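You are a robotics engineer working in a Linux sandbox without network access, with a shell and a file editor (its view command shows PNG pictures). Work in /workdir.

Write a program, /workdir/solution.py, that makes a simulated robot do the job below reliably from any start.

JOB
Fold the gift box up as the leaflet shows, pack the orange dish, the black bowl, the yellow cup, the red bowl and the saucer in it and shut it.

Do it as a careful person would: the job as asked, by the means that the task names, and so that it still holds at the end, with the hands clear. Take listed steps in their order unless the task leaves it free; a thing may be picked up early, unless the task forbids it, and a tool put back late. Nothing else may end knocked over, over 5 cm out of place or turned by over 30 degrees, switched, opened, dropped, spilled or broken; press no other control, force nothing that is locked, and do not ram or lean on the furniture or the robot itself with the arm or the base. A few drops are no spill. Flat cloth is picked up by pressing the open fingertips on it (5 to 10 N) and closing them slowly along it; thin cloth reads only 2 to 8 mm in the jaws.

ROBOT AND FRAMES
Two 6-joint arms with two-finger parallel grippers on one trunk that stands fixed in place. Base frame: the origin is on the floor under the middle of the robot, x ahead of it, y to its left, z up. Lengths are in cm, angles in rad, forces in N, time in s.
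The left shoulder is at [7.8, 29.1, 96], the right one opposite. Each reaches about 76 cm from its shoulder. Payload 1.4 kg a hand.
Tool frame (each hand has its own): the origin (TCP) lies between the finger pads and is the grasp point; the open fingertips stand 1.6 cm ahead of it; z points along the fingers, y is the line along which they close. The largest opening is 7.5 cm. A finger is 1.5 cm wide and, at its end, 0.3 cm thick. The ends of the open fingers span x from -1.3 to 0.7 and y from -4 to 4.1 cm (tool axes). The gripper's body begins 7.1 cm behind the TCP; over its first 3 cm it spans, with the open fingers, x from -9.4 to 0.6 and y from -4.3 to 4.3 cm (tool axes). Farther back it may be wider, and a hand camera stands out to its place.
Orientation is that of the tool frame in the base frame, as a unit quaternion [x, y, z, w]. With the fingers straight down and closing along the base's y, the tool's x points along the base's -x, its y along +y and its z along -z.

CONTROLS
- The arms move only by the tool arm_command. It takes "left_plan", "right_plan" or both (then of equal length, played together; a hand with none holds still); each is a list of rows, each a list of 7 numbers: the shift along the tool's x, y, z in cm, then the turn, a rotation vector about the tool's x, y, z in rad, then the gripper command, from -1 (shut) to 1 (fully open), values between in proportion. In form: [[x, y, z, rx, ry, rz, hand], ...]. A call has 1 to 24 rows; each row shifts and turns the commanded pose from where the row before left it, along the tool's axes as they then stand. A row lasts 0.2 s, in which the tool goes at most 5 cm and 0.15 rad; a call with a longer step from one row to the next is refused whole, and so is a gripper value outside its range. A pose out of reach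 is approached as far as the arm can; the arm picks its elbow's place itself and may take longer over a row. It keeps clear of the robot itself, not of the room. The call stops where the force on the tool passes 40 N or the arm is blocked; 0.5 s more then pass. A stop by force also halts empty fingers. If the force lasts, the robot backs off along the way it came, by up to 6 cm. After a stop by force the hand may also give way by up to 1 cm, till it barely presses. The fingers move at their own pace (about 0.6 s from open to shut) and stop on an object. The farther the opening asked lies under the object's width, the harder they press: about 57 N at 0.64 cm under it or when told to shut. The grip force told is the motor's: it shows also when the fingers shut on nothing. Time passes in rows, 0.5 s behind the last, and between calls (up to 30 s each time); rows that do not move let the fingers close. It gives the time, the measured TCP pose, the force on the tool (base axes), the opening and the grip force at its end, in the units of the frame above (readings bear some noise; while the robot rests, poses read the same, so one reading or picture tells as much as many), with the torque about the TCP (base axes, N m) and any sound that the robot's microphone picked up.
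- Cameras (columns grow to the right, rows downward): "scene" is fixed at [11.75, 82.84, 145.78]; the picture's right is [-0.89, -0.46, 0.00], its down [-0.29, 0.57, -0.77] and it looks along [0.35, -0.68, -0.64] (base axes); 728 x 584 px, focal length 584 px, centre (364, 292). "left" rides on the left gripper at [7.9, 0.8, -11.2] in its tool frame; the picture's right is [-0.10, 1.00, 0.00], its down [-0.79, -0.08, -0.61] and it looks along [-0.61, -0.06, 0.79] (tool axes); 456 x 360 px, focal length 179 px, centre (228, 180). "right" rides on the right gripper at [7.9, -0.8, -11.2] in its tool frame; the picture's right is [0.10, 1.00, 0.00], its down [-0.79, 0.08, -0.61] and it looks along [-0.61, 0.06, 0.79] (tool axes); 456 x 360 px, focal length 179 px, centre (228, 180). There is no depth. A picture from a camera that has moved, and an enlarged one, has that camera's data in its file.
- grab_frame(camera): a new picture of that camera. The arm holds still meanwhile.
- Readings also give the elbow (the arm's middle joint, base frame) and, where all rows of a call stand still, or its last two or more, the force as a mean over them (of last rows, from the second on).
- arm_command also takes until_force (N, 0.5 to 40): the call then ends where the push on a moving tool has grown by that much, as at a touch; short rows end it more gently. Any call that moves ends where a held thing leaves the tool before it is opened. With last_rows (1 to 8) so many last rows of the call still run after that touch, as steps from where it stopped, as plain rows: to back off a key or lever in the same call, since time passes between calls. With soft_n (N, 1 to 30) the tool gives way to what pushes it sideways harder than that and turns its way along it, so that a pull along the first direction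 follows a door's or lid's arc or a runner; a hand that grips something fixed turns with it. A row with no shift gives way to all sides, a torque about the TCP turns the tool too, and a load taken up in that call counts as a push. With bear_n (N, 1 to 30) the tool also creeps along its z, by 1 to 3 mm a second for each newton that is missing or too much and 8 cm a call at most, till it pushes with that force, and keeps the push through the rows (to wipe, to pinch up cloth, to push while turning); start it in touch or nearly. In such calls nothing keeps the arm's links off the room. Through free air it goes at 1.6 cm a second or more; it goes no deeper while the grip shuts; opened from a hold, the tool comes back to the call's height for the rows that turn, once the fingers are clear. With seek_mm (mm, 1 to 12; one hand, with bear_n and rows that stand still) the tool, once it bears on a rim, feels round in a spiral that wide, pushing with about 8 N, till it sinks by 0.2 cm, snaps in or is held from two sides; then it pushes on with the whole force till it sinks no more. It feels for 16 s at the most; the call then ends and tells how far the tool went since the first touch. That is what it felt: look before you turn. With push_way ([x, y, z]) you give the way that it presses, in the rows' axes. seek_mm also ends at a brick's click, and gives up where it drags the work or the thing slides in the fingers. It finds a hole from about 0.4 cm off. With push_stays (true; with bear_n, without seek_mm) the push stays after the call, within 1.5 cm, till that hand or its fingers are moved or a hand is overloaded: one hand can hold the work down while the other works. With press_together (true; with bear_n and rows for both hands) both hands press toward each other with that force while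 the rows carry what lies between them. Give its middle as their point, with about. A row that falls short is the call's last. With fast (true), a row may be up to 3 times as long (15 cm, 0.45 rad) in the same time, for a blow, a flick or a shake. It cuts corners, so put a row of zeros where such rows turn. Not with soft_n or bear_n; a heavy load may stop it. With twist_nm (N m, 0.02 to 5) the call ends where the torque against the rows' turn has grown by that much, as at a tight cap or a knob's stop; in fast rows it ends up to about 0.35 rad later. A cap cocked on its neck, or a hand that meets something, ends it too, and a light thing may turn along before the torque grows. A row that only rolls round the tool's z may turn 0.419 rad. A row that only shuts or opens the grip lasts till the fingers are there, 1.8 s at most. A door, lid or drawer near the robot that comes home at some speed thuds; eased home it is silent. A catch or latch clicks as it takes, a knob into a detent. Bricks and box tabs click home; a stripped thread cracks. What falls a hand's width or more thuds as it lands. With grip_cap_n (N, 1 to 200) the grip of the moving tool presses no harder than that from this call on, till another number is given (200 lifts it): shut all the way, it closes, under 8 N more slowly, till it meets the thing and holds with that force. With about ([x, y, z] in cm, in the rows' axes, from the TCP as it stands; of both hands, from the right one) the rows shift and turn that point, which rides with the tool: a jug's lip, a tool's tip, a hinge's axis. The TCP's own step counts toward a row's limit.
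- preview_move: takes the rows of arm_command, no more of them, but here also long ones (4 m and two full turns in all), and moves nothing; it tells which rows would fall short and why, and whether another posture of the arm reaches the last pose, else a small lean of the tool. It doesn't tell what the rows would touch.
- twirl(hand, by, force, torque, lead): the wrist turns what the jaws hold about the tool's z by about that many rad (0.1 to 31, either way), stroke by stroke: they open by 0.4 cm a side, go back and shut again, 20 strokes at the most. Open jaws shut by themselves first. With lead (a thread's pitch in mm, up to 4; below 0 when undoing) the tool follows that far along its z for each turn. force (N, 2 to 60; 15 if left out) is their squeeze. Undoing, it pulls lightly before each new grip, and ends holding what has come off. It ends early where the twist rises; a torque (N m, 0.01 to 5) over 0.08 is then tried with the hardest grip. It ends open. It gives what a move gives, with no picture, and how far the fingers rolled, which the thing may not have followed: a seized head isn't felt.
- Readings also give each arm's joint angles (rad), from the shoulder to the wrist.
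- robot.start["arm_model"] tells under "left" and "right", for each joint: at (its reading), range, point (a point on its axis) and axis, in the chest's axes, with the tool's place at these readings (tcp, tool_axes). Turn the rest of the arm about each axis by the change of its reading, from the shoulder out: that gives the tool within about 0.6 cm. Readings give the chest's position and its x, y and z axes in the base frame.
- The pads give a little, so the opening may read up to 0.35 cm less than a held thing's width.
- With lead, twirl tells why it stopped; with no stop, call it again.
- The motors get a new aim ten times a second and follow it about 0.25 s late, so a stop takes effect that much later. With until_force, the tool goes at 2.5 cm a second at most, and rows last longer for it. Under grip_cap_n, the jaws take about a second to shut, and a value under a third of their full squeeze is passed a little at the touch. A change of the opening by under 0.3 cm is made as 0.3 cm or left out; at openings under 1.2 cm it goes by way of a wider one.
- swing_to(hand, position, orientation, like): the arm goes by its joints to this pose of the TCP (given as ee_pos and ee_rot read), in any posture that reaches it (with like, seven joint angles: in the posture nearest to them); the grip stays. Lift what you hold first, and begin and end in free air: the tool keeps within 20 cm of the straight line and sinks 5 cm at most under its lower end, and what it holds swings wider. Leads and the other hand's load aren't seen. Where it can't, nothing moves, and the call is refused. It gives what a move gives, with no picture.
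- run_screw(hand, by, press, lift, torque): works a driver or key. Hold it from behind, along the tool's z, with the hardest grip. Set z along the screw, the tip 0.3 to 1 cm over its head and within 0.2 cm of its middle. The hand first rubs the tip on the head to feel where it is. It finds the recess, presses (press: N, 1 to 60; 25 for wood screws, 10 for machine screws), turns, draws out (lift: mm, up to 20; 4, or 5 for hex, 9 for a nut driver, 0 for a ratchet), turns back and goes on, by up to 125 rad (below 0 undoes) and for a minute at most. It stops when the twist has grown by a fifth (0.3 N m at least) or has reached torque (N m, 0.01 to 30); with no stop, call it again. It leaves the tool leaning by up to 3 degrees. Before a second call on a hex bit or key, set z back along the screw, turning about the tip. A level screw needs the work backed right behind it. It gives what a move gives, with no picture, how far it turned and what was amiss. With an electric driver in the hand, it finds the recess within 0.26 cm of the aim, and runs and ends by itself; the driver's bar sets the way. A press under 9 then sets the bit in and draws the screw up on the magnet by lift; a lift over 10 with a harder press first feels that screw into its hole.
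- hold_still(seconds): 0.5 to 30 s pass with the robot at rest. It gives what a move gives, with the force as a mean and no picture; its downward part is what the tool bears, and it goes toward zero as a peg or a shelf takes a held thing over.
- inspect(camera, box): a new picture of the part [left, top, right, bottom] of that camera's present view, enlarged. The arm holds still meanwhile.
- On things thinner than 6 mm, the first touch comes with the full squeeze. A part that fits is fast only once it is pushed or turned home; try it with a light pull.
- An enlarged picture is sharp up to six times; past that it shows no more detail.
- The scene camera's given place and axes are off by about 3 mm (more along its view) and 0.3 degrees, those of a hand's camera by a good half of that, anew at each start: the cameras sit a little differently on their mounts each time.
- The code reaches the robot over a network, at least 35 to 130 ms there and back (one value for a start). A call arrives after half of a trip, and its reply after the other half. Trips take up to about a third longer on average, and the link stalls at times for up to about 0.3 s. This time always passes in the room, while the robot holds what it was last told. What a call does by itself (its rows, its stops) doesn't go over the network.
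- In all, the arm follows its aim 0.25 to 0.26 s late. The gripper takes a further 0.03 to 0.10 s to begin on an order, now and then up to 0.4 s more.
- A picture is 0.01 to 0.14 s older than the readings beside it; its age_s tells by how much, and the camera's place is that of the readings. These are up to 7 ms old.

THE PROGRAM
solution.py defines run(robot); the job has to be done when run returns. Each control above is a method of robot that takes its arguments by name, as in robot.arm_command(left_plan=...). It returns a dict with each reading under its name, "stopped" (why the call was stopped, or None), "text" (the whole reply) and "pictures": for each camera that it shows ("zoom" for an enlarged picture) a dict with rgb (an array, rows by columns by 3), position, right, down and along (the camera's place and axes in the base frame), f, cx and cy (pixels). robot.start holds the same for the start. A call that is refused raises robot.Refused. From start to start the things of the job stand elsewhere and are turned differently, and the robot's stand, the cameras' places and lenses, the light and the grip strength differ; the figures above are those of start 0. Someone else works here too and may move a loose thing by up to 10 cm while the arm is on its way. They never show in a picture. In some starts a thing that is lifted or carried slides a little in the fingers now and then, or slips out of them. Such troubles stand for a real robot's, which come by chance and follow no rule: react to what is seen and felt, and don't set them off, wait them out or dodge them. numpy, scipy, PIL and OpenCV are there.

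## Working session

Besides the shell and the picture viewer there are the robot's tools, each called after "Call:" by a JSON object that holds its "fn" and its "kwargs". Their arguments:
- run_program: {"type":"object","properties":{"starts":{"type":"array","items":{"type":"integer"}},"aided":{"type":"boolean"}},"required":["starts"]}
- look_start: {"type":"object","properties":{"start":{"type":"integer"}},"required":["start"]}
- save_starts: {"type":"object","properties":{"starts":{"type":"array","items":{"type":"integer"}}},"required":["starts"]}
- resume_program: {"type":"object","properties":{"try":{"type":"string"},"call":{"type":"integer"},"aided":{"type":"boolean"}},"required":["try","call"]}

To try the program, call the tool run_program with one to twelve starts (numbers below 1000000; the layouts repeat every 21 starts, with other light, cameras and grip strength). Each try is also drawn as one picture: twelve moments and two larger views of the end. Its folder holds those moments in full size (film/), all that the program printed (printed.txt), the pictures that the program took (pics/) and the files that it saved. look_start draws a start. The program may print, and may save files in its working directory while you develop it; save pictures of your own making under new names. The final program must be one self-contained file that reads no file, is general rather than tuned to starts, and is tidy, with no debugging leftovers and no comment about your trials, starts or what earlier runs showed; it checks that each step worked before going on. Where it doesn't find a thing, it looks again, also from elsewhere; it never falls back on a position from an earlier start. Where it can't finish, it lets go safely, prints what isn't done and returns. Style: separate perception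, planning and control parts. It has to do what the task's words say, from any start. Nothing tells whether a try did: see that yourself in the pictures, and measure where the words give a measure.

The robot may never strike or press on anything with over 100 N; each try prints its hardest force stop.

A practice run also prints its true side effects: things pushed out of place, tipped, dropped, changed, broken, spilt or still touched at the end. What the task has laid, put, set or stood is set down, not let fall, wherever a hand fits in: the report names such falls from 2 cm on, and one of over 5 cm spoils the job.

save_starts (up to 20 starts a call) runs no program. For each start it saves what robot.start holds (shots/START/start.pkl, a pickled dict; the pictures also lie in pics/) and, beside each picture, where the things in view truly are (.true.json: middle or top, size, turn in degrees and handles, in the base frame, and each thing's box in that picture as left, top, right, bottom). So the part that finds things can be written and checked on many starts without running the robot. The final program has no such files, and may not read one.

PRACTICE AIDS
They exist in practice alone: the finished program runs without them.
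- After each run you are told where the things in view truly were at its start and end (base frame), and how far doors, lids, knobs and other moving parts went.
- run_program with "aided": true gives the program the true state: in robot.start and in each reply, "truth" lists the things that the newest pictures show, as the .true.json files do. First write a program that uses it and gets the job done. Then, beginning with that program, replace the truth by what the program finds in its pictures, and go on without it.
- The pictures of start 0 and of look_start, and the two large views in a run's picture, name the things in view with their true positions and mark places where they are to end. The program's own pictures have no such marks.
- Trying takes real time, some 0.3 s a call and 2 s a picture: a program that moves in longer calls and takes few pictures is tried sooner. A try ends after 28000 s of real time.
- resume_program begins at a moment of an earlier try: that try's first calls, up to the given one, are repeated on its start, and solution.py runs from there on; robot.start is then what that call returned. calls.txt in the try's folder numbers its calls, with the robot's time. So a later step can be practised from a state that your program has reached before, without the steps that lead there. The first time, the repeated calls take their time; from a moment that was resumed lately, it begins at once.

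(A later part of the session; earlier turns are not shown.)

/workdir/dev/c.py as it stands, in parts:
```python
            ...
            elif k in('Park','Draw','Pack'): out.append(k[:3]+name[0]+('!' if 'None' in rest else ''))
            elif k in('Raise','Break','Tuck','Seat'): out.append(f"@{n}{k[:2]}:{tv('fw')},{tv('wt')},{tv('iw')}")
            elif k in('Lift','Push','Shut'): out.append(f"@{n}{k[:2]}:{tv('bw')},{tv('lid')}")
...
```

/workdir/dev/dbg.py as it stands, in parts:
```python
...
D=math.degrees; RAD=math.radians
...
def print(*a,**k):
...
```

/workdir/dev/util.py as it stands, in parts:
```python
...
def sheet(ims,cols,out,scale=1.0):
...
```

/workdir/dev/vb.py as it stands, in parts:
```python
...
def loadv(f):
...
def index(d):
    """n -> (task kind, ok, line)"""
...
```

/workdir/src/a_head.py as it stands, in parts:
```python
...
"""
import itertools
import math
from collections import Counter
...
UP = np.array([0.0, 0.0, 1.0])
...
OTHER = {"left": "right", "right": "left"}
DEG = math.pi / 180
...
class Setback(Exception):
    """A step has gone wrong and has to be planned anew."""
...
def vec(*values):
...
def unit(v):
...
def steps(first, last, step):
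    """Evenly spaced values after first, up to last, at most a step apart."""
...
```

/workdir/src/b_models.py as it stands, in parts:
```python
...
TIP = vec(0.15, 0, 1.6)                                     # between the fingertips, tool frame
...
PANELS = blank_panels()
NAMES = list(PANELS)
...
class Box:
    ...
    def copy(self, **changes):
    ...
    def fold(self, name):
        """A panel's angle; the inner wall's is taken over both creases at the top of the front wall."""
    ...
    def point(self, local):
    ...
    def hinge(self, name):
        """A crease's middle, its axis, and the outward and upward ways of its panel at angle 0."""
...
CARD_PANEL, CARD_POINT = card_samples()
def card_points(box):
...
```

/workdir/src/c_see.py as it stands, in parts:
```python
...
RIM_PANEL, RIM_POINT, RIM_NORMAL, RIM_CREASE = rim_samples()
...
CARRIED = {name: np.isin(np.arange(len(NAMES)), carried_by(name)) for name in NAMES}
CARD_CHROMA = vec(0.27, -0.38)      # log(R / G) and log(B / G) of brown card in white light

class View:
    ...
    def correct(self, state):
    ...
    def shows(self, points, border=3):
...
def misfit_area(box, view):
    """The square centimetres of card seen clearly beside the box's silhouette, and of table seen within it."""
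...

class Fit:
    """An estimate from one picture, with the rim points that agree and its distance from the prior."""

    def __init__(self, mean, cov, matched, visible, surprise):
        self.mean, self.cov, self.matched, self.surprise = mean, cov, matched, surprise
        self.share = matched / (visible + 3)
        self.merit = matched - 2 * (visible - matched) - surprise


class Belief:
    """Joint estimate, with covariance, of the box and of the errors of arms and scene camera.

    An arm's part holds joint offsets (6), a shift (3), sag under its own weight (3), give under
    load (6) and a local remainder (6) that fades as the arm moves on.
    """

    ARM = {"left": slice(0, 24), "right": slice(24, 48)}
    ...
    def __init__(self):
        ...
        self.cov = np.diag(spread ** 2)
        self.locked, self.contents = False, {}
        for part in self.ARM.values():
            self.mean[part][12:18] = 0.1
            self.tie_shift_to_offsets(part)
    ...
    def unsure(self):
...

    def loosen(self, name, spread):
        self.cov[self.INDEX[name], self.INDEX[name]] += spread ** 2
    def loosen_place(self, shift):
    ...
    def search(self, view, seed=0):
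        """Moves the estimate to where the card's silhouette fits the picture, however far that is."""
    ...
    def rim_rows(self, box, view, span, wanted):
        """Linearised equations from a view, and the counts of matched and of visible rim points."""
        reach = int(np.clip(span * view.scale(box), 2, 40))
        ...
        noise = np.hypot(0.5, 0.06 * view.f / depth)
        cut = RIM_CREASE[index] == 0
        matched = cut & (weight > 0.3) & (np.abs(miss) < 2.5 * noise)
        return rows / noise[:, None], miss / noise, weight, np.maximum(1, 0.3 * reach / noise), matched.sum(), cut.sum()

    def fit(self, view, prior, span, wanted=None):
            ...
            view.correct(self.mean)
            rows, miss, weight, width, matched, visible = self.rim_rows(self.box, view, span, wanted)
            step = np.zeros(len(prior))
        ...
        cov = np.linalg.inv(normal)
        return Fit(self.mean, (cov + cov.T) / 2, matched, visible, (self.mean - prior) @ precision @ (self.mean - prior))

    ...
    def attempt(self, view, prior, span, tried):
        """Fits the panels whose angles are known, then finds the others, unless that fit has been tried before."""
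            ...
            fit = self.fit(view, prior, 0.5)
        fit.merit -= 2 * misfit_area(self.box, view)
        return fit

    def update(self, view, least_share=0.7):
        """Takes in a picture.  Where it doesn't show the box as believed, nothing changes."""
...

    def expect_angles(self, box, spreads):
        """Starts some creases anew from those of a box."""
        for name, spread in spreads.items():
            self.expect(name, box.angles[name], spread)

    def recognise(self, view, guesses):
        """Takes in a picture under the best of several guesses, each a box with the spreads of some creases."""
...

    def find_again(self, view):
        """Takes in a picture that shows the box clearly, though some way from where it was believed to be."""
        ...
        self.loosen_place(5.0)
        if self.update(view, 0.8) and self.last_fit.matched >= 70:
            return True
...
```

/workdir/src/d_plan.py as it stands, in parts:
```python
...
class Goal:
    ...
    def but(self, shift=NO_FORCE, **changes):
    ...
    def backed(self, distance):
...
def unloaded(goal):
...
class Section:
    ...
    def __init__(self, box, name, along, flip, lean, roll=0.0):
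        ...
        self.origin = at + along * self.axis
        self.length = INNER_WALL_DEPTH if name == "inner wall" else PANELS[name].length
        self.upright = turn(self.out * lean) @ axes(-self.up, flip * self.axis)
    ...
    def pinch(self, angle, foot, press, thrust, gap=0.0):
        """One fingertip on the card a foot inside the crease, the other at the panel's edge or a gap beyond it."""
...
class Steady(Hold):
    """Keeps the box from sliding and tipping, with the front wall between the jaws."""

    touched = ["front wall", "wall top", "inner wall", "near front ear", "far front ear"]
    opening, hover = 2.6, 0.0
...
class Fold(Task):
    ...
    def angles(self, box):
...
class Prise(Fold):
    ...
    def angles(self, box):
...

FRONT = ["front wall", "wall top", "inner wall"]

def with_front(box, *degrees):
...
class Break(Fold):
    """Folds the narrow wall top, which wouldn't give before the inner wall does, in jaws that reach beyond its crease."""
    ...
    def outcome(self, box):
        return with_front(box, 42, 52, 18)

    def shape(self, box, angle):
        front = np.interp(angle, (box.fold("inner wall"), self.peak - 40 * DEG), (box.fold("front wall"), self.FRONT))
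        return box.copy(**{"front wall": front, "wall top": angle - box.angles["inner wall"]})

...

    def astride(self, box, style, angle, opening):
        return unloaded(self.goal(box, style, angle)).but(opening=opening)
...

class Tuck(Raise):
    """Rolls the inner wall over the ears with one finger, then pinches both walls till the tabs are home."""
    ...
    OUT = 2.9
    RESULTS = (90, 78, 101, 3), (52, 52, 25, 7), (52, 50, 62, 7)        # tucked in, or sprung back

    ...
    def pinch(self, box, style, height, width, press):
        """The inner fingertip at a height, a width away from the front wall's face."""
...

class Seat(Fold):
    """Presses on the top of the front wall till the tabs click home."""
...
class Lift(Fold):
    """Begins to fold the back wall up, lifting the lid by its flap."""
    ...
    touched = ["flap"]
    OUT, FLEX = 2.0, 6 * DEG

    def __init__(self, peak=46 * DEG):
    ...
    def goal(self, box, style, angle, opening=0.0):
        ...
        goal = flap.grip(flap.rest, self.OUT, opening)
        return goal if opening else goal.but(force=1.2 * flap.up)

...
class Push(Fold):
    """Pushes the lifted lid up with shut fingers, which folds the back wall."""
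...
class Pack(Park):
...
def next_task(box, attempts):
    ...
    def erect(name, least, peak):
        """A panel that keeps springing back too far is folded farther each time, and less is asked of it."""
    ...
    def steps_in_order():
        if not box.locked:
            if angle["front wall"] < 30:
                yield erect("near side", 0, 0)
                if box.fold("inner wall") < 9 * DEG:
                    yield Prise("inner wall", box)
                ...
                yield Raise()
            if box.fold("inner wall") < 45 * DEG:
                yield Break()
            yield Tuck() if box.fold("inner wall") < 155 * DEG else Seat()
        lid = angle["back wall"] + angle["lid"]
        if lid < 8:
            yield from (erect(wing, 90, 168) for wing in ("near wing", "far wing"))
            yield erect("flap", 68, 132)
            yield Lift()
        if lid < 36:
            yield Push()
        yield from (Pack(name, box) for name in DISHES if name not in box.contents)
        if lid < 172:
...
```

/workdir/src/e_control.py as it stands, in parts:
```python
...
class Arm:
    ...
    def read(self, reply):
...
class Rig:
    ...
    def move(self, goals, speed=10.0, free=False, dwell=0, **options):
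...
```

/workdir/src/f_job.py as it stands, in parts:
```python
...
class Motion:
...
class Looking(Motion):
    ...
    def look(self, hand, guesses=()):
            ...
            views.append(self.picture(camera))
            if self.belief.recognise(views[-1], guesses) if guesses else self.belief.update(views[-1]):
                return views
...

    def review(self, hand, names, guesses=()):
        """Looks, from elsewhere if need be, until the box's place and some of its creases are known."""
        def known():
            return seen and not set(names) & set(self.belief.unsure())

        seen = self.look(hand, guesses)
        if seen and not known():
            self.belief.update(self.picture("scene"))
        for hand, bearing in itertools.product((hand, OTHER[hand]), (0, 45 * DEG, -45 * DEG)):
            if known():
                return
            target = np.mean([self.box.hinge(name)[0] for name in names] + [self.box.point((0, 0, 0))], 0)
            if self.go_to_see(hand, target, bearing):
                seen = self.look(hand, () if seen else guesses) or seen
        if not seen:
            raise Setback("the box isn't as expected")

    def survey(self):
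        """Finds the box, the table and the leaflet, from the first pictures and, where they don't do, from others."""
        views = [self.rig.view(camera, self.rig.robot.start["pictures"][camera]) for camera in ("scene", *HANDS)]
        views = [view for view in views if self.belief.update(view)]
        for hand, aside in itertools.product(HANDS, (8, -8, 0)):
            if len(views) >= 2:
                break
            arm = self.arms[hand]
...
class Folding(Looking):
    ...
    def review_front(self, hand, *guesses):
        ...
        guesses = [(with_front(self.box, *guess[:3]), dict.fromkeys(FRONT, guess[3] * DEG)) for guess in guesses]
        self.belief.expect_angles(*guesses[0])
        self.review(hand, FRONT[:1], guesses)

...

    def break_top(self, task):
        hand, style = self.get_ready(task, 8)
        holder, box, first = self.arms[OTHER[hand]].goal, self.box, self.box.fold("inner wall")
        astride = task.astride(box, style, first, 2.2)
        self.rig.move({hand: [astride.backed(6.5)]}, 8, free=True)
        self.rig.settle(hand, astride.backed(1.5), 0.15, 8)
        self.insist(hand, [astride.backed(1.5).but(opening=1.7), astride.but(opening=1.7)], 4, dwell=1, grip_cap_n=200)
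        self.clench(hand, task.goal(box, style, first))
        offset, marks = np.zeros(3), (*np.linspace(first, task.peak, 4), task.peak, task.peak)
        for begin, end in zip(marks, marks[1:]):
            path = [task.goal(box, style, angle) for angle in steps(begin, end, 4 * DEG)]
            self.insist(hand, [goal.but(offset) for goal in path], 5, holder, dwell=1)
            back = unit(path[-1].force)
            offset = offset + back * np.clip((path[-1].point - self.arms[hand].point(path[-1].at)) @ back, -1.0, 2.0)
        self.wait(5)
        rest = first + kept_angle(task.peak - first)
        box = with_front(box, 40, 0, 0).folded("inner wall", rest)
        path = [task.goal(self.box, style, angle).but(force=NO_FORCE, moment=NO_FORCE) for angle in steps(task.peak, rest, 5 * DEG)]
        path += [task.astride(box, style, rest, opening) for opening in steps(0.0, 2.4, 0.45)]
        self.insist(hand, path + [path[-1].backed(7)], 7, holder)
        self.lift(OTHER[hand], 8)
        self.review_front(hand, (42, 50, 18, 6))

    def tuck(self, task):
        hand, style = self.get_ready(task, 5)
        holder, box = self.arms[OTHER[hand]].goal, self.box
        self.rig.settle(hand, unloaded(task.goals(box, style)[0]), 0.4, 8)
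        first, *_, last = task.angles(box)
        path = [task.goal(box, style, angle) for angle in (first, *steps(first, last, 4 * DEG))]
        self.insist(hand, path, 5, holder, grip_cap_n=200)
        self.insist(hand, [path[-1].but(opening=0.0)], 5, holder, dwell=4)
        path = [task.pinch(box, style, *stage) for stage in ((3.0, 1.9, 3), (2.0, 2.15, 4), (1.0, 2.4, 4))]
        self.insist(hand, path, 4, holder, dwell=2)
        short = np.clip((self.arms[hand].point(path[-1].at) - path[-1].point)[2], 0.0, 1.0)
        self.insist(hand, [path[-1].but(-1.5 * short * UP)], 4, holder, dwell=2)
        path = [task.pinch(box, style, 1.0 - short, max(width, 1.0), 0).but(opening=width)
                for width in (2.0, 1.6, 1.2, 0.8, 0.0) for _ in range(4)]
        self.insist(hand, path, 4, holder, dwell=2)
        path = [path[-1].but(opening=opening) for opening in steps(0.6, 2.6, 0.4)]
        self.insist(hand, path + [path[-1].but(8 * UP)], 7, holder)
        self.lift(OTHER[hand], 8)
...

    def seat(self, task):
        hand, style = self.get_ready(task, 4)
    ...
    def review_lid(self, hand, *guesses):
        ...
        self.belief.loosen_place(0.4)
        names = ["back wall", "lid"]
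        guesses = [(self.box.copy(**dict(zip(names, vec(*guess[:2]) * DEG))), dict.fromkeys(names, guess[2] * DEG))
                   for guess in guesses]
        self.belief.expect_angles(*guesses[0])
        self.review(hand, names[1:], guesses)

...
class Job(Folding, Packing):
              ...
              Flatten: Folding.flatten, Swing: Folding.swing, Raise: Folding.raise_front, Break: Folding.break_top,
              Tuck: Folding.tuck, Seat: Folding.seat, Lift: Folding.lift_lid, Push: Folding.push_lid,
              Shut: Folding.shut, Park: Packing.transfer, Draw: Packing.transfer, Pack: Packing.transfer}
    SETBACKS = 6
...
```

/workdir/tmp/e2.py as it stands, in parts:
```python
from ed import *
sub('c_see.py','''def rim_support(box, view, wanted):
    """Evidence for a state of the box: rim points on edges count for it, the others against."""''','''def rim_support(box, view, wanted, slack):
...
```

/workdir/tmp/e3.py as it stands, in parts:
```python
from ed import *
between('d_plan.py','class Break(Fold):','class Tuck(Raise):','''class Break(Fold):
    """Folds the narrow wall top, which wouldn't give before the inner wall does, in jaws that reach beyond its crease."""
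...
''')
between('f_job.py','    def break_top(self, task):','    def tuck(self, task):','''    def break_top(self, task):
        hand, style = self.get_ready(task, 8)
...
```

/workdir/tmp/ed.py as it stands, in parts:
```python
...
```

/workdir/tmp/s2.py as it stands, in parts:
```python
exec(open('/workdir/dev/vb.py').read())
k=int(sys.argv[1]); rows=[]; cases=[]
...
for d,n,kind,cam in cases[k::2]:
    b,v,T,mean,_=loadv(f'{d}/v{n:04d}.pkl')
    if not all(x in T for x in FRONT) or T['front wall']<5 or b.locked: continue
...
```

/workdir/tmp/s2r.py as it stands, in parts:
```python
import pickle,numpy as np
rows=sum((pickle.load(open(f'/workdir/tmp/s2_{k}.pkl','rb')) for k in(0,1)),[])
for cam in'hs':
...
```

```bash
cd /workdir && cat > tmp/e4.py <<'EOF'
from ed import *
between('c_see.py','class Fit:','class Belief:','''class Fit:
    """An estimate from one picture, with its distance from the prior and the rim points that bear it out."""

    def __init__(self, mean, cov, surprise, index, found):
        self.mean, self.cov, self.surprise = mean, cov, surprise
        cut = RIM_CREASE[index] == 0
        visible, matched, borne = (np.bincount(RIM_PANEL[index[part]], minlength=len(NAMES))
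                                   for part in (cut, cut & found, found))
        self.matched, self.share = matched.sum(), matched.sum() / (visible.sum() + 3)
        self.merit = 3 * matched.sum() - 2 * visible.sum() - surprise
        self.astray = [name for name, part in CARRIED.items() if name != "floor"
                       and matched[part].sum() < 0.55 * visible[part].sum() - 3]
        self.seen = {name for name, part in CARRIED.items() if borne[part].sum() >= 8} - set(self.astray)


''')
sub('c_see.py','''        """Linearised equations from a view, and the counts of matched and of visible rim points."""''','''        """Linearised equations from a view, the visible rim points and which of them lie on edges."""''')
sub('c_see.py','''        cut = RIM_CREASE[index] == 0
        matched = cut & (weight > 0.3) & (np.abs(miss) < 2.5 * noise)
        return rows / noise[:, None], miss / noise, weight, np.maximum(1, 0.3 * reach / noise), matched.sum(), cut.sum()
''','''        found = (weight > np.where(RIM_CREASE[index], 0.15, 0.3)) & (np.abs(miss) < 2.5 * noise)
        return rows / noise[:, None], miss / noise, weight, np.maximum(1, 0.3 * reach / noise), index, found
''')
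sub('c_see.py','rows, miss, weight, width, matched, visible = self','rows, miss, weight, width, index, found = self')
sub('c_see.py','return Fit(self.mean, (cov + cov.T) / 2, matched, visible, (self.mean - prior) @ precision @ (self.mean - prior))','return Fit(self.mean, (cov + cov.T) / 2, (self.mean - prior) @ precision @ (self.mean - prior), index, found)')
between('c_see.py','    def update(self, view, least_share=0.7):','    def find_again(self, view):','''    def best_fit(self, view):
        """The best of some fits from several beginnings; the belief is left as it was."""
        prior, fits, tried = self.mean, [], []
        for seed, span in enumerate((0.8, 0.8, 1.3, 0.5)):
            self.mean = prior.copy()
            if seed:
                self.search(view, seed)
            if fit := self.attempt(view, prior, span, tried):
                fits.append(fit)
                if fit.share > 0.88 and fit.surprise < 25 and (seed or fit.matched > 120):
                    break
        self.mean = prior
        return max(fits, key=lambda fit: fit.merit)

    def guessing(self, box, spreads):
        """A copy of the belief in which some creases start anew from those of a box."""
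        other = copy.deepcopy(self)
        for name, spread in spreads.items():
            other.expect(name, box.angles[name], spread)
        return other

    def doubting(self, astray):
        """A copy of the belief in which the creases that could have led some panels astray are all but unknown."""
        other = copy.deepcopy(self)
        for name in astray:
            for crease in next((chain for chain in CHAINS if name in chain), [name][PANELS[name].parent in astray:]):
                if crease != "wall top" and not (self.locked and crease in CHAINS[0]):
                    other.expect(crease, self.box.angles[crease], 25 * DEG)
        return other

    def update(self, view, guesses=(), least_share=0.7):
        """Takes in a picture, under the best of some guesses; where it doesn't show the box, nothing changes."""
        priors = [self.guessing(*guess) for guess in guesses] or [self]
        fit, prior = max(((prior.best_fit(view), prior) for prior in priors), key=lambda pair: pair[0].merit)
        if fit.astray and fit.matched >= 30:
            other = prior.doubting(fit.astray).best_fit(view)
            if other.merit > fit.merit + 20 and len(other.astray) < len(fit.astray):
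                fit = other
        good = fit.matched >= 30 and fit.share >= least_share and fit.surprise < 80
        self.last_fit = fit
        if good:
            self.mean, self.cov = fit.mean, fit.cov
            self.unseen -= fit.seen
        view.correct(self.mean)
        return good

''')
sub('c_see.py','if self.update(view, 0.8) and','if self.update(view, (), 0.8) and')
sub('c_see.py','''        self.locked, self.contents = False, {}
''','''        self.locked, self.contents = False, {}
        self.unseen = set()                     # creases that have changed since a picture showed them
''')
sub('c_see.py','CARD_CHROMA = vec','CHAINS = ["front wall", "wall top", "inner wall"], ["back wall", "lid"]\nCARD_CHROMA = vec')
sub('a_head.py','import itertools\n','import copy\nimport itertools\n')
sub('d_plan.py','FRONT = ["front wall", "wall top", "inner wall"]','FRONT, LID = CHAINS')
sub('f_job.py','if self.belief.recognise(views[-1], guesses) if guesses else self.belief.update(views[-1]):','if self.belief.update(views[-1], guesses):')
between('f_job.py','    def review(self, hand, names, guesses=()):','    def survey(self):','''    def review(self, hand, names, guesses=()):
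        """Looks, from elsewhere if need be, until the box's place and some of its creases are known."""
        def known():
            return seen and not set(names) & (set(self.belief.unsure()) | self.belief.unseen)

        def open_guesses():
            return guesses if self.belief.unseen else ()

        self.belief.unseen = set(names)
        if guesses:
            self.belief.expect_angles(*guesses[0])
        seen = self.look(hand, guesses)
        if seen and not known():
            self.belief.update(self.picture("scene"), open_guesses())
        for hand, bearing in itertools.product((hand, OTHER[hand]), (0, 45 * DEG, -45 * DEG)):
            if known():
                return
            target = np.mean([self.box.hinge(name)[0] for name in names] + [self.box.point((0, 0, 0))], 0)
            if self.go_to_see(hand, target, bearing):
                seen = self.look(hand, open_guesses()) or seen
        if not seen:
            raise Setback("the box isn't as expected")

''')
sub('c_see.py','''        other = copy.deepcopy(self)
        for name, spread in spreads.items():
            other.expect(name, box.angles[name], spread)
        return other
''','''        other = copy.deepcopy(self)
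        other.expect_angles(box, spreads)
        return other
''')
sub('c_see.py','    def loosen(self, name, spread):','''    def expect_angles(self, box, spreads):
        for name, spread in spreads.items():
            self.expect(name, box.angles[name], spread)

    def loosen(self, name, spread):''')
sub('f_job.py','''        self.belief.expect_angles(*guesses[0])
        self.review(hand, FRONT[:1], guesses)''','''        self.review(hand, FRONT[:1], guesses)''')
sub('f_job.py','''        names = ["back wall", "lid"]
        guesses = [(self.box.copy(**dict(zip(names, vec(*guess[:2]) * DEG))), dict.fromkeys(names, guess[2] * DEG))
                   for guess in guesses]
        self.belief.expect_angles(*guesses[0])
        self.review(hand, names[1:], guesses)''','''        guesses = [(self.box.copy(**dict(zip(LID, vec(*guess[:2]) * DEG))), dict.fromkeys(LID, guess[2] * DEG))
                   for guess in guesses]
        self.review(hand, LID[1:], guesses)''')
EOF
cd tmp && python3 e4.py && cd .. && cat > tmp/s3.py <<'EOF'
exec(open('/workdir/dev/vb.py').read())
k=int(sys.argv[1]); rows=[]; cases=[]
for d in sorted(glob.glob('/workdir/runs/07[567]_*')):
    for n,(kind,ok,cam,head) in index(d).items():
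        if kind in('Raise','Break','Tuck','Seat'): cases.append((d,n,kind,cam))
t0=time.time(); seen=Counter()
for d,n,kind,cam in cases[k::2]:
    b,v,T,mean,_=loadv(f'{d}/v{n:04d}.pkl')
    if not all(x in T for x in FRONT) or T['front wall']<5 or b.locked: continue
    key=(d,cam,round(T['front wall']/10),round(T['inner wall']/15)); seen[key]+=1
    if seen[key]>1: continue
    gs=[(90,78,101,3),(52,52,25,7)]
    guesses=[(with_front(b.box,*g[:3]),dict.fromkeys(FRONT,g[3]*DEG)) for g in gs]
    b.loosen_place(.3); ok=b.update(v,guesses) and 'front wall' in b.last_fit.seen and b.spread('front wall')<.06; box=b.box; tf=T['wall top']+T['inner wall']
    rows.append((d[15:].replace('_start','/'),n,cam[0],ok,round(T['front wall']),round(T['wall top']),round(tf),round(D(box.fold('front wall'))-T['front wall']),round(D(box.fold('inner wall'))-tf),round(D(b.spread('front wall'))),round(float(b.last_fit.share),2),round(b.last_fit.surprise)))
    if ok and abs(rows[-1][7])>12: cv2.imwrite(f"/workdir/tmp/bad_{rows[-1][0].replace('/','_')}_{n}.jpg",overlay(box,v)[...,::-1])
pickle.dump(rows,open(f'/workdir/tmp/s2_{k}.pkl','wb')); print(len(rows),time.time()-t0)
EOF
grep -c "def overlay" dev/off.py; export OMP_NUM_THREADS=1; rm -f tmp/bad_*; (python3 tmp/s3.py 0 & python3 tmp/s3.py 1; wait); python3 tmp/s2r.py | cut -c1-900
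```

```text
0
64 199.64601063728333
62 200.31727266311646
h 108 ok 79 fw err [ 4.  11.5 47.2 80. ] total err [  9.   25.5 162.8 214. ]
s 18 ok 10 fw err [ 3.5  6.5 21.2 77. ] total err [  7.5  13.   31.4 179. ]
bad 75/4 382 h 48 1 26 -9 31 3 0.83 10; 76/0 297 h 46 1 25 -4 28 1 0.82 8; 76/12 277 h 43 4 29 -11 14 2 0.86 22; 76/12 291 h 44 59 69 46 114 2 0.97 2; 76/12 423 h 52 53 115 3 -18 2 0.81 5; 76/14 341 h 45 6 30 -12 25 3 0.88 14; 76/18 391 h 13 4 89 16 -29 3 0.78 14; 76/3 308 h 47 1 24 -8 8 1 0.88 27; 76/3 323 h 54 35 46 -3 30 3 0.92 3; 76/6 385 h 47 1 22 -4 29 1 0.81 10; 76/6 416 h 21 2 71 67 108 1 0.93 20; 76/6 434 h 13 1 84 20 -25 3 0.88 13; 76/6 452 s 13 1 84 77 102 1 0.9 3; 76/6 477 h 13 0 76 78 108 1 0.81 3; 76/6 581 s 16 0 76 2 -15 2 0.89 27; 76/6 661 h 15 1 84 76 101 1 0.73 3; 77/0 69 h 44 1 23 -13 20 2 0.87 21; 77/12 31 h 40 1 30 -10 19 3 0.94 19; 75/10 398 h 40 1 23 52 162 1 0.86 6; 75/11 337 h 48 57 67 42 114 2 0.89 5; 75/11 352 h 52 55 113 7 -31 2 0.76 3; 75/4 379 h 48 1 26 -15 34 3 0.85 13; 76/0 300 h 46 1 25 -17 20 2 0.82 5; 76/0 315 h 46 59 67 43 114 2 0.92 4; 76/14 344 h 45 
nofit 75/10 378 h 43 1 24 0.83 8; 75/10 426 s 90 72 179 0.86 0; 75/11 320 h 48 1 24 0.82 8; 75/11 354 h 52 55 113 0.89 11; 76/0 313 h 46 59 67 0.75 2; 76/18 405 s 12 3 84 0.64 0; 76/3 546 h 85 39 135 0.43 17; 76/5 340 s 79 33 119 0.88 3; 77/0 46 h 46 1 24 0.91 15; 77/1 41 h 47 1 22 0.93 16; 77/10 26 h 44 1 22 0.93 3; 77/10 54 s 23 -1 15 0.98 1; 77/11 52 h 49 1 20 0.91 13; 77/2 32 h 41 6 33 0.94 16; 77/3 27 h 48 3 21 0.81 1; 77/3 54 s 14 0 13 0.91 6; 77/5 48 h 42 8 30 0.89 1; 77/6 65 h 29 54 65 0.84 5; 77/7 30 h 43 1 26 0.98 3; 77/7 54 h 13 -2 16 0.83 17; 77/9 61 h 28 56 67 0.84 1; 75/11 323 h 48 1 24 0.8 3; 76/18 388 h 13 4 89 0.92 3; 76/3 305 h 47 1 24 0.83 13; 76/3 321 h 54 35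 46 0.75 13; 76/3 547 s 85 39 135 0.77 4; 76/5 339 h 79 33 119 0.66 5; 76/5 341 s 79 33 119 0.88 1; 76/6 662 s 15 1 84 0.98 2; 77/11 79 h 15 -1 14 0.82 2; 77/12 33 h 40 1 30 0.95 0; 77/2 61 h 19 6 82 0.76 5; 77/3 
```

```bash
cd /workdir && ls tmp/bad_* | tr '\n' ' '; python3 -c "
import sys; sys.path.insert(0,'dev')
from util import *
sheet(['tmp/bad_76_12_291.jpg','tmp/bad_76_6_416.jpg','tmp/bad_75_10_398.jpg','tmp/bad_76_6_452.jpg'],2,'tmp/a.png',0.62)"
```

```text
tmp/bad_75_10_398.jpg tmp/bad_75_11_337.jpg tmp/bad_75_4_379.jpg tmp/bad_76_0_300.jpg tmp/bad_76_0_315.jpg tmp/bad_76_12_291.jpg tmp/bad_76_18_391.jpg tmp/bad_76_18_404.jpg tmp/bad_76_18_438.jpg tmp/bad_76_3_339.jpg tmp/bad_76_5_322.jpg tmp/bad_76_6_416.jpg tmp/bad_76_6_434.jpg tmp/bad_76_6_443.jpg tmp/bad_76_6_452.jpg tmp/bad_76_6_471.jpg tmp/bad_76_6_477.jpg tmp/bad_76_6_661.jpg tmp/bad_77_0_69.jpg 
```

View /workdir/tmp/a.png

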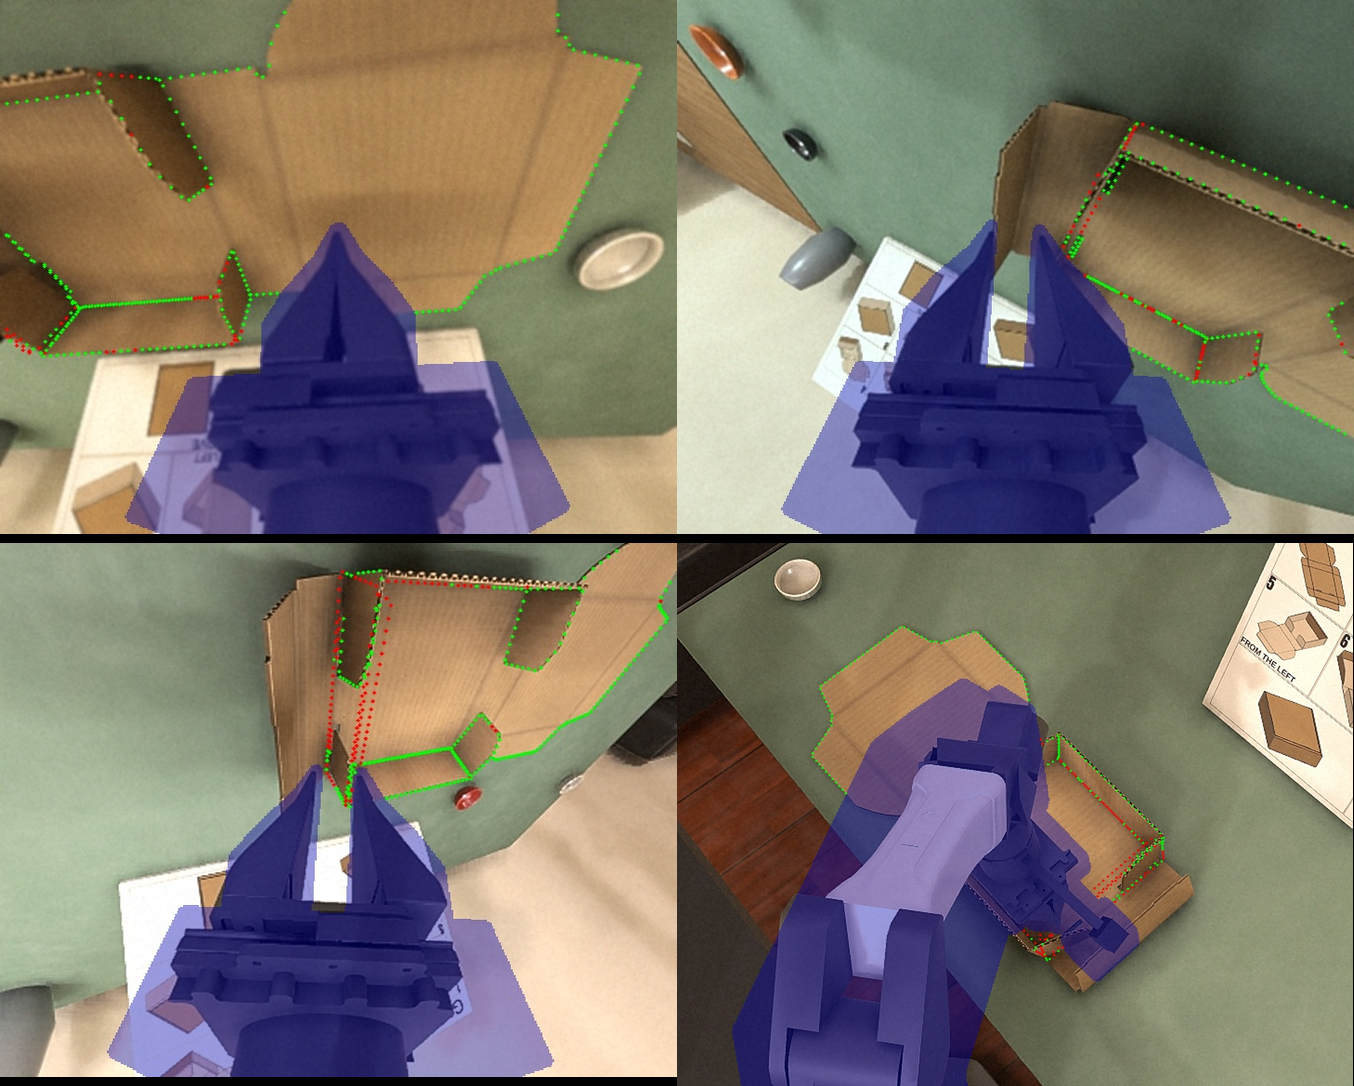

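```bash
cd /workdir && cat > tmp/e5.py <<'EOF'
from ed import *
between('c_see.py','class Fit:','class Belief:','''class Fit:
    """An estimate from one picture, with its distance from the prior and the rim points that bear it out."""

    def __init__(self, mean, cov, surprise, index, found):
        self.mean, self.cov, self.surprise, self.index, self.found = mean, cov, surprise, index, found

    def judge(self, box, view, suspects):
        """Rates the fit, and tells which panels are astray in it and which it shows clearly."""
        cut, misfit = RIM_CREASE[self.index] == 0, misfit_area(box, view)
        visible, matched, borne = (np.bincount(RIM_PANEL[self.index[part]], minlength=len(NAMES))
                                   for part in (cut, cut & self.found, self.found))
        self.matched, self.share = matched.sum(), matched.sum() / (visible.sum() + 3)
        self.merit = 3 * matched.sum() - 2 * visible.sum() - self.surprise - 2 * misfit
        self.astray = [name for name in NAMES[1:] if name in suspects and misfit > 8
                       or matched[CARRIED[name]].sum() < 0.55 * visible[CARRIED[name]].sum() - 3]
        in_view = view.shows(card_points(box))
        self.seen = {name for name, part in CARRIED.items() if name not in self.astray
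                     and borne[part].sum() >= 8 and in_view[part[CARD_PANEL]].mean() > 0.33}


''')
sub('c_see.py','''        fit.merit -= 2 * misfit_area(self.box, view)
''','''        fit.judge(self.box, view, self.unseen)
''')
sub('c_see.py','''                if crease != "wall top" and not (self.locked and crease in CHAINS[0]):
                    other.expect(crease, self.box.angles[crease], 25 * DEG)
''','''                if not (self.locked and crease in CHAINS[0]):
                    other.expect(crease, *((25 * DEG, 15 * DEG) if crease == "wall top" else (self.box.angles[crease], 40 * DEG)))
''')
sub('c_see.py','''            if other.merit > fit.merit + 20 and len(other.astray) < len(fit.astray):''','''            if other.merit > fit.merit + 20:''')
EOF
cd tmp && python3 e5.py && cd .. && sed -i 's/gs=\[(90,78,101,3),(52,52,25,7)\]/gs=[(90,78,101,3),(52,52,25,7) if T["wall top"]>20 or T["inner wall"]>40 else (46,4,22,6)]; b.unseen={"front wall"}/' tmp/s3.py && export OMP_NUM_THREADS=1; rm -f tmp/bad_*; (python3 tmp/s3.py 0 & python3 tmp/s3.py 1; wait); python3 tmp/s2r.py | cut -c1-700
```

```text
62 187.3817903995514
64 189.45846247673035
h 108 ok 74 fw err [ 2.   3.   4.7 37. ] total err [  4.   6.   9. 116.]
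s 18 ok 8 fw err [3.  5.  5.6 7. ] total err [ 3.  11.5 13.6 15. ]
bad 76/12 423 h 52 53 115 3 -18 2 0.81 5; 76/6 434 h 13 1 84 20 -25 3 0.88 13; 76/6 581 s 16 0 76 2 -15 2 0.89 27; 77/7 54 h 13 -2 16 14 -12 3 0.87 17; 76/3 339 h 52 36 105 37 79 2 0.9 2; 76/6 437 h 13 1 84 12 -36 1 0.74 24; 76/6 615 s 13 0 76 7 -22 2 0.87 26;
nofit 75/10 426 s 90 72 179 0.86 0; 75/11 320 h 48 1 24 0.87 1; 75/11 354 h 52 55 113 0.89 11; 75/4 382 h 48 1 26 0.9 3; 76/0 297 h 46 1 25 0.9 1; 76/12 291 h 44 59 69 0.97 2; 76/18 313 h 45 4 29 0.94 1; 76/18 391 h 13 4 89 0.87 3; 76/18 405 s 12 3 84 0.64 0; 76/3 323 h 54 35 46 0.92 3; 76/3 546 h 85 39 135 0.42 7; 76/5 340 s 79 33 119 0.88 3; 76/6 661 h 15 1 84 0.74 8; 76/8 281 s 90 78 179 0.96 1; 77/10 54 s 23 -1 15 0.98 1; 77/2 32 h 41 6 33 0.96 1; 77/3 27 h 48 3 21 0.95 0; 77/3 54 s 14 0 13 0.99 2; 77/4 30 h 43 1 29 0.98 2; 77/5 48 h 42 8 30 0.92 1; 77/7 30 h 43 1 26 0.98 3; 75/11 337 h 48 57 67 0.89 5; 76/0 315 h 46 59 67 0.92 4; 76/0 334 s 90 78 179 0.91 1; 76/12 274 h 43 4 29 0.91 3; 
```

```bash
cd /workdir && cat > tmp/e6.py <<'EOF'
from ed import *
sub('d_plan.py','return with_front(box, 42, 52, 18)','return with_front(box, 32, 54, 12)')
sub('d_plan.py','''        front = np.interp(angle, (box.fold("inner wall"), self.peak - 40 * DEG), (box.fold("front wall"), self.FRONT))
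''','''        front = np.interp(angle - box.fold("inner wall"), (0, 35 * DEG), (box.fold("front wall"), self.FRONT))
''')
between('d_plan.py','    def astride(self, box, style, angle, opening):','class Tuck(Raise):','''    def astride(self, box, style, opening):
        goal = unloaded(self.goal(box, style, box.fold("inner wall")))
        return goal.but(at=TIP + 1.7 * (goal.at - TIP), opening=opening)

    def goals(self, box, style):
        return [self.astride(box, style, 2.4)] + [self.goal(box, style, angle) for angle in self.angles(box)[1:]]

    def ready(self, goal, distance):
        return goal.backed(distance).but(opening=4.4)


''')
sub('d_plan.py','RESULTS = (90, 78, 101, 3), (52, 52, 25, 7), (52, 50, 62, 7)','RESULTS = (90, 78, 101, 3), (52, 50, 55, 8)')
sub('d_plan.py','class Seat(Fold):','''class Pinch(Tuck):
    """Presses the inner wall, which has stuck short of its slots, against the front wall once more."""

    holding = None

    def shapes(self, box):
        return [box]

    def outcome(self, box):
        return Seat().outcome(box)

    def goals(self, box, style):
        return [self.pinch(box, style, 3.5, 3.2, 0).but(box.rot @ vec(0, -0.7, 0))]


class Seat(Fold):''')
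sub('d_plan.py','''            if angle["front wall"] < 30:
''','''            rolled = box.fold("inner wall") / DEG
            if angle["front wall"] < 30 and rolled < 45:
''')
sub('d_plan.py','if box.fold("inner wall") < 9 * DEG:','if rolled < 9:')
sub('d_plan.py','''            if box.fold("inner wall") < 45 * DEG:
                yield Break()
            yield Tuck() if box.fold("inner wall") < 155 * DEG else Seat()
''','''            if rolled < 155:
                yield Break() if rolled < 45 else Tuck()
            yield Pinch() if attempts[str(Pinch())] < attempts[str(Seat())] else Seat()
''')
sub('d_plan.py','''            yield erect("flap", 68, 132)
            yield Lift()
        if lid < 36:
            yield Push()
''','''            yield erect("flap", 68, 132)
        if lid < 36:
            yield Lift() if lid < 8 or angle["back wall"] < 7 - 2 * attempts[str(Lift())] + 2 else Push()
''')
sub('d_plan.py','angle["back wall"] < 7 - 2 * attempts[str(Lift())] + 2','angle["back wall"] < 9 - 2 * attempts[str(Lift())]')
sub('d_plan.py','''    OUT, FLEX = 2.0, 6 * DEG
''','''    OUT, FLEX = 2.0, 4 * DEG
    PULL = 3.5          # keeps the lid's own crease straight
''')
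sub('d_plan.py','goal.but(force=1.2 * flap.up)','goal.but(force=1.2 * flap.up + self.PULL * flap.out)')
between('f_job.py','    def break_top(self, task):','    def seat(self, task):','''    def break_top(self, task):
        hand, style = self.get_ready(task, 9)
        arm, holder, box = self.arms[hand], self.arms[OTHER[hand]].goal, self.box
        astride, first = task.astride(box, style, 2.4), box.fold("inner wall")
        self.rig.move({hand: [task.ready(astride, 8), task.ready(astride, 4)]}, 8, free=True)
        self.rig.settle(hand, astride.backed(1.5), 0.15, 8)
        self.insist(hand, [astride], 4, dwell=1)
        self.clench(hand, task.goal(box, style, first))
        if arm.opening < 0.1:
            raise Setback("the jaws have missed the inner wall")
        offset, marks = np.zeros(3), (*np.linspace(first, task.peak, 4), task.peak, task.peak)
        for begin, end in zip(marks, marks[1:]):
            path = [task.goal(box, style, angle) for angle in steps(begin, end, 4 * DEG)]
            self.insist(hand, [goal.but(offset) for goal in path], 5, holder, dwell=1)
            back = unit(path[-1].force)
            offset = offset + back * np.clip((path[-1].point - arm.point(path[-1].at)) @ back, -1.0, 2.0)
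        self.wait(5)
        path = [task.astride(task.outcome(box), style, opening) for opening in steps(-0.5, 2.6, 0.5).clip(0)]
        self.insist(hand, path + [path[-1].backed(7)], 7, holder)
        self.lift(OTHER[hand], 8)
        self.review_front(hand, (32, 54, 12, 6), (45, 4, 22, 6))

    def tuck(self, task):
        hand, style = self.get_ready(task, 5)
        holder, box = self.arms[OTHER[hand]].goal, self.box
        self.rig.settle(hand, unloaded(task.goals(box, style)[0]), 0.4, 8)
        first, *_, last = task.angles(box)
        path = [task.goal(box, style, angle) for angle in (first, *steps(first, last, 4 * DEG))]
        self.insist(hand, path, 5, holder, grip_cap_n=200)
        self.insist(hand, [path[-1].but(opening=0.0)], 5, holder, dwell=4)
        self.pinch_walls(task, box, holder)
        self.lift(OTHER[hand], 8)
        self.review_front(hand, *task.RESULTS)

    def pinch_again(self, task):
        hand, style = self.get_ready(task, 6)
        self.rig.settle(hand, task.goals(self.box, style)[0], 0.3, 8)
        self.pinch_walls(task, self.box)
        self.review_front(hand, *task.RESULTS)

    def pinch_walls(self, task, box, holder=None):
        """Slides the jaws down both walls to the floor and shuts them."""
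        hand, style = task.way.hand, task.way.style
        path = [task.pinch(box, style, *stage) for stage in ((3.0, 1.9, 3), (2.0, 2.15, 4), (1.0, 2.4, 4))]
        self.insist(hand, path, 4, holder, dwell=2, grip_cap_n=200)
        short = np.clip((self.arms[hand].point(path[-1].at) - path[-1].point)[2], 0.0, 1.0)
        self.insist(hand, [path[-1].but(-1.5 * short * UP)], 4, holder, dwell=2)
        path = [task.pinch(box, style, 1.0 - short, max(width, 1.0), 0).but(opening=width)
                for width in (2.0, 1.6, 1.2, 0.8) for _ in range(4)]
        self.insist(hand, path, 4, holder)
        self.clench(hand, path[-1])
        path = [path[-1].but(opening=opening) for opening in steps(0.6, 2.6, 0.4)]
        self.insist(hand, path + [path[-1].but(8 * UP)], 7, holder)

''')
sub('f_job.py','Tuck: Folding.tuck, Seat: Folding.seat, Lift: Folding.lift_lid, Push: Folding.push_lid,\n              Shut: Folding.shut,','Tuck: Folding.tuck, Pinch: Folding.pinch_again, Seat: Folding.seat, Lift: Folding.lift_lid,\n              Push: Folding.push_lid, Shut: Folding.shut,')
EOF
cd tmp && python3 e6.py && cd .. && sed -i "s/elif k in('Raise','Break','Tuck','Seat')/elif k in('Raise','Break','Tuck','Seat','Pinch')/" dev/c.py && for s in 8 0 14; do echo "== $s"; awk '/^## [0-9]+ Shut/{p=1} p' runs/076_start$s/detail.txt | sed 's/  */ /g; s/\[ /[/g; s/\. / /g; s/\.\]/]/g; s/drot \[[^]]*\]//' | cut -c1-100 | head -$([ $s = 8 ] && echo 24 || echo 20) | tail -n +4; done; python3 dev/c.py 76 8 | tail -c 400
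```

```text
== 8
 561 r at [3.6 -8.3 3.4] goal [3.5 -8.3 3.4]  F [-0 -0 -8] o 0.9 50.0 3.9 0.08 W13
 562 bigsag l [9 -42 -7 -1 17 20]
 563 NOFIT hand sh0.59/42/8 44,-1,0(e0.3) bw 36 lid 4/4 flap 76/73 fbe 83 Fw 95/99
 564 look scene sh0.89/124/1 44,-1,0(e0.3) bw 36 lid 4/4 flap 76/73 fbe 83 Fw 96/99
 566 bigsag l [5 -41 3 -8 17 17]
 568 l at [-0.1 2.8 17.8] goal [0 2.8 16.9]  F [-0 -1 -2] o 0.0 17.7 0.8 0.04 W8
 569 r at [3.2 -8.7 3.1] goal [3.5 -8.8 3.5]  F [-0 -1 -0] o 2.14 2.1 2.5 0.05 W5
 570 l at [-0 -1.7 11 ] goal [0 -1.2 9.7]  F [-0 1 -2] o 0.0 17.0 1.0 0.06 W6
 571 l at [0.1 -1.2 10.7] goal [0 -1.2 9.7]  F [-0 0 -3] o 0.0 17.2 1.1 0.06 W5
 572 r at [3.2 -8.8 3 ] goal [3.5 -8.8 3.5]  F [0 -2 3] o 1.78 0.2 1.6 0.06 W2
 573 l at [-0.1 -1.4 9.5] goal [0 -1.5 9 ]  F [-0 0 -3] o 0.0 17.9 1.1 0.06 W4
 574 l at [-0 -1.6 9.2] goal [0 -1.7 8.2]  F [-0 0 -3] o 0.0 17.4 1.5 0.06 W7
 575 l at [0.1 -1.9 8.5] goal [0 -1.9 7.4]  F [-0 1 -3] o 0.0 17.5 1.5 0.06 W6
 576 r at [2.6 -13.9 7.1] goal [3.5 -13.8 8.4]  F [1 -2 5] o 2.45 0.1 1.9 0.03 W5
 577 l at [0.1 -2.6 5.9] goal [-0 -2.1 5.5]  F [-1 3 -2] o 0.0 17.7 1.6 0.07 W3
 578 l at [0.3 -2.4 5.8] goal [-0 -2.1 5.5]  F [-1 2 -7] o 0.0 17.7 3.8 0.13 W7
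 582 NOFIT hand sh0.40/22/3 44,-1,0(e1.2) lid 90/81 flap 76/5 fbe 83 Fw 96/99
 582 NOFIT hand sh0.86/25/7 44,-1,0(e1.2) bw 75±10 lid 60±10/81 flap 76/5 fbe 83 Fw 96/99
 582 NOFIT hand sh0.45/20/22 44,-1,0(e1.2) bw 60±10 lid 40±10/81 flap 76/5 fbe 83 Fw 96/99
 583 NOFIT scene sh0.59/59/1 44,-1,0(e1.2) lid 90/80 flap 76/5 fbe 83 Fw 96/99
 583 NOFIT scene sh0.62/50/10 44,-1,0(e1.2) bw 75±10 lid 60±10/80 flap 76/5 fbe 83 Fw 96/99
== 0
 734 NOFIT hand sh0.66/67/8 47,1,0(e0.4) bw 37 flap 76/74 nw 94/97 Fw 94
 735 look scene sh0.74/39/2 47,1,0(e0.4) bw 37 flap 76/74 nw 94 Fw 94
 739 l at [-3.6 2.9 16.4] goal [-3 2.8 16.9]  F [1 -1 0] o 0.0 0.2 0.7 0.00 W8
 740 r at [0.2 -9.5 3.2] goal [-0 -8.8 3.5]  F [-0 1 -3] o 2.0 1.5 1.4 0.04 W7
 741 l at [-3.4 -1.2 9.7] goal [-3 -1.2 9.7]  F [0 -0 -1] o 0.0 0.1 1.2 0.03 W3
 742 l at [-3.3 -0.8 9.3] goal [-3 -1.2 9.7]  F [0 -0 -1] o 0.0 0.0 1.1 0.04 W3
 743 r at [0.2 -9.4 3.2] goal [-0 -8.8 3.5]  F [-0 1 -2] o 1.66 0.4 0.7 0.04 W5
 744 l at [-3.2 -1 8.9] goal [-3 -1.5 9 ]  F [0 -1 -3] o 0.0 0.0 1.8 0.04 W6
 745 l at [-3.2 -1.2 8.3] goal [-3 -1.7 8.2]  F [0 -2 -4] o 0.0 0.0 1.9 0.03 W6
 746 l at [-3.1 -1.5 6.8] goal [-3 -1.9 7.4]  F [-0 -0 -2] o 0.0 0.1 1.4 0.03 W6
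 747 r at [-0 -14.3 8 ] goal [-0 -13.8 8.4]  F [0 2 -1] o 2.47 0.0 1.9 0.05 W3
 748 l at [-3.1 -1.6 5.2] goal [-3 -2.2 5.5]  F [-0 -1 -3] o 0.0 0.1 2.1 0.04 W7
 749 l at [-3 -1.6 5.2] goal [-3 -2.2 5.5]  F [0 -1 -7] o 0.0 0.1 4.4 0.12 W10
 753 look hand sh0.87/75/6 47,1,1(e0.8) lid 87/93 flap 76/87 nw 94/97 Fw 94/97
 753 look hand sh0.84/74/13 47,1,1(e0.9) bw 97 lid 81/93 flap 76/87 nw 94/97 Fw 94/97
 753 look hand sh0.83/81/37 47,0,1(e0.6) bw 98 lid 82/93 flap 76/87 nw 94/97 Fw 94/97
727 Shut lid l(-3.0,-1.0,0.0,-0.8) 65s 47,1,1(e0.8) bw 91 lid 87/93 flap 76/87 nofit[734]
== 14
 688 r at [3.5 -8.4 3.6] goal [3.5 -8.3 3.4]  F [0 -0 -7] o 0.89 52.4 3.4 0.05 W12
 689 bigsag l [-1 -9 -15 41 10 -1]
 690 NOFIT hand sh0.51/26/0 41,-0,-1(e0.1) bw 37 flap 80/77 nw 95/98 Fw 94/98
 691 look scene sh0.76/34/5 41,-0,-1(e0.1) bw 37 flap 80/77 nw 95/98 Fw 94/98
 694 l at [-0.5 2.9 16.6] goal [-0 2.8 16.9]  F [0 -1 0] o 0.0 13.8 0.5 0.03 W4
 695 r at [3.8 -9.2 3.4] goal [3.5 -8.8 3.5]  F [-0 0 -3] o 2.02 1.6 2.3 0.05 W7
 696 l at [-0.1 -1.3 9.6] goal [-0 -1.2 9.7]  F [0 -0 -2] o 0.0 13.5 1.4 0.06 W3
 697 l at [0.2 -0.9 9.2] goal [-0 -1.2 9.7]  F [-0 -1 -2] o 0.0 13.3 0.6 0.03 W5
 698 r at [3.6 -9.1 3.3] goal [3.5 -8.8 3.5]  F [-0 0 -3] o 1.7 0.1 1.2 0.05 W5
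 699 l at [0 -1.1 8.9] goal [-0 -1.5 9 ]  F [0 -1 -4] o 0.0 13.8 2.3 0.07 W6
 700 l at [0.1 -1.4 7.7] goal [-0 -1.7 8.2]  F [0 -2 -4] o 0.0 13.3 2.0 0.07 W7
 701 l at [0.1 -1.4 6.4] goal [-0 -1.9 7.4]  F [-0 -1 -3] o 0.0 13.5 1.7 0.06 W4
 702 r at [3.2 -14 8 ] goal [3.5 -13.8 8.4]  F [0 0 1] o 2.5 0.2 1.4 0.03 W4
 703 l at [-0.3 -1.6 5.2] goal [-0 -2.2 5.5]  F [1 -2 -5] o 0.0 13.8 2.5 0.06 W7
 704 l at [-0.2 -1.6 5.1] goal [-0 -2.2 5.5]  F [0 -2 -9] o 0.0 13.9 3.2 0.11 W8
 708 look hand sh0.93/50/2 41,-0,-1(e0.4) flap 80/88 nw 95/98 Fw 94/98
 708 look hand sh0.92/49/12 41,-0,-1(e0.4) lid 86/92 flap 80/88 nw 95/98 Fw 94/98
s82 Fns78 Ffs82 Fns84 nfe85 Pars D ffe85(b93) nbe85 fbe83 [the yellow cup isn't where it was] @221Ra:~-0,1,13 @229Ra:45,1,26 @242Br:46,55,15(b23) @258Tu:90,78,101 [click, click] @277Se:89,90,89 D Pnw17 Bnw58 Fnw93 PFw8 PFw23 BFw64 FFw99 D Pflap18 Pflap28 Bflap65 Fflap76 @429Li:~11,3 @444Pu:~35,4 Paco Pacb Pacy Pacr Pacs @554Sh:~84,80 |sol.Failed: no hand can shut the lid |end 584 t1397 wall 1726
```

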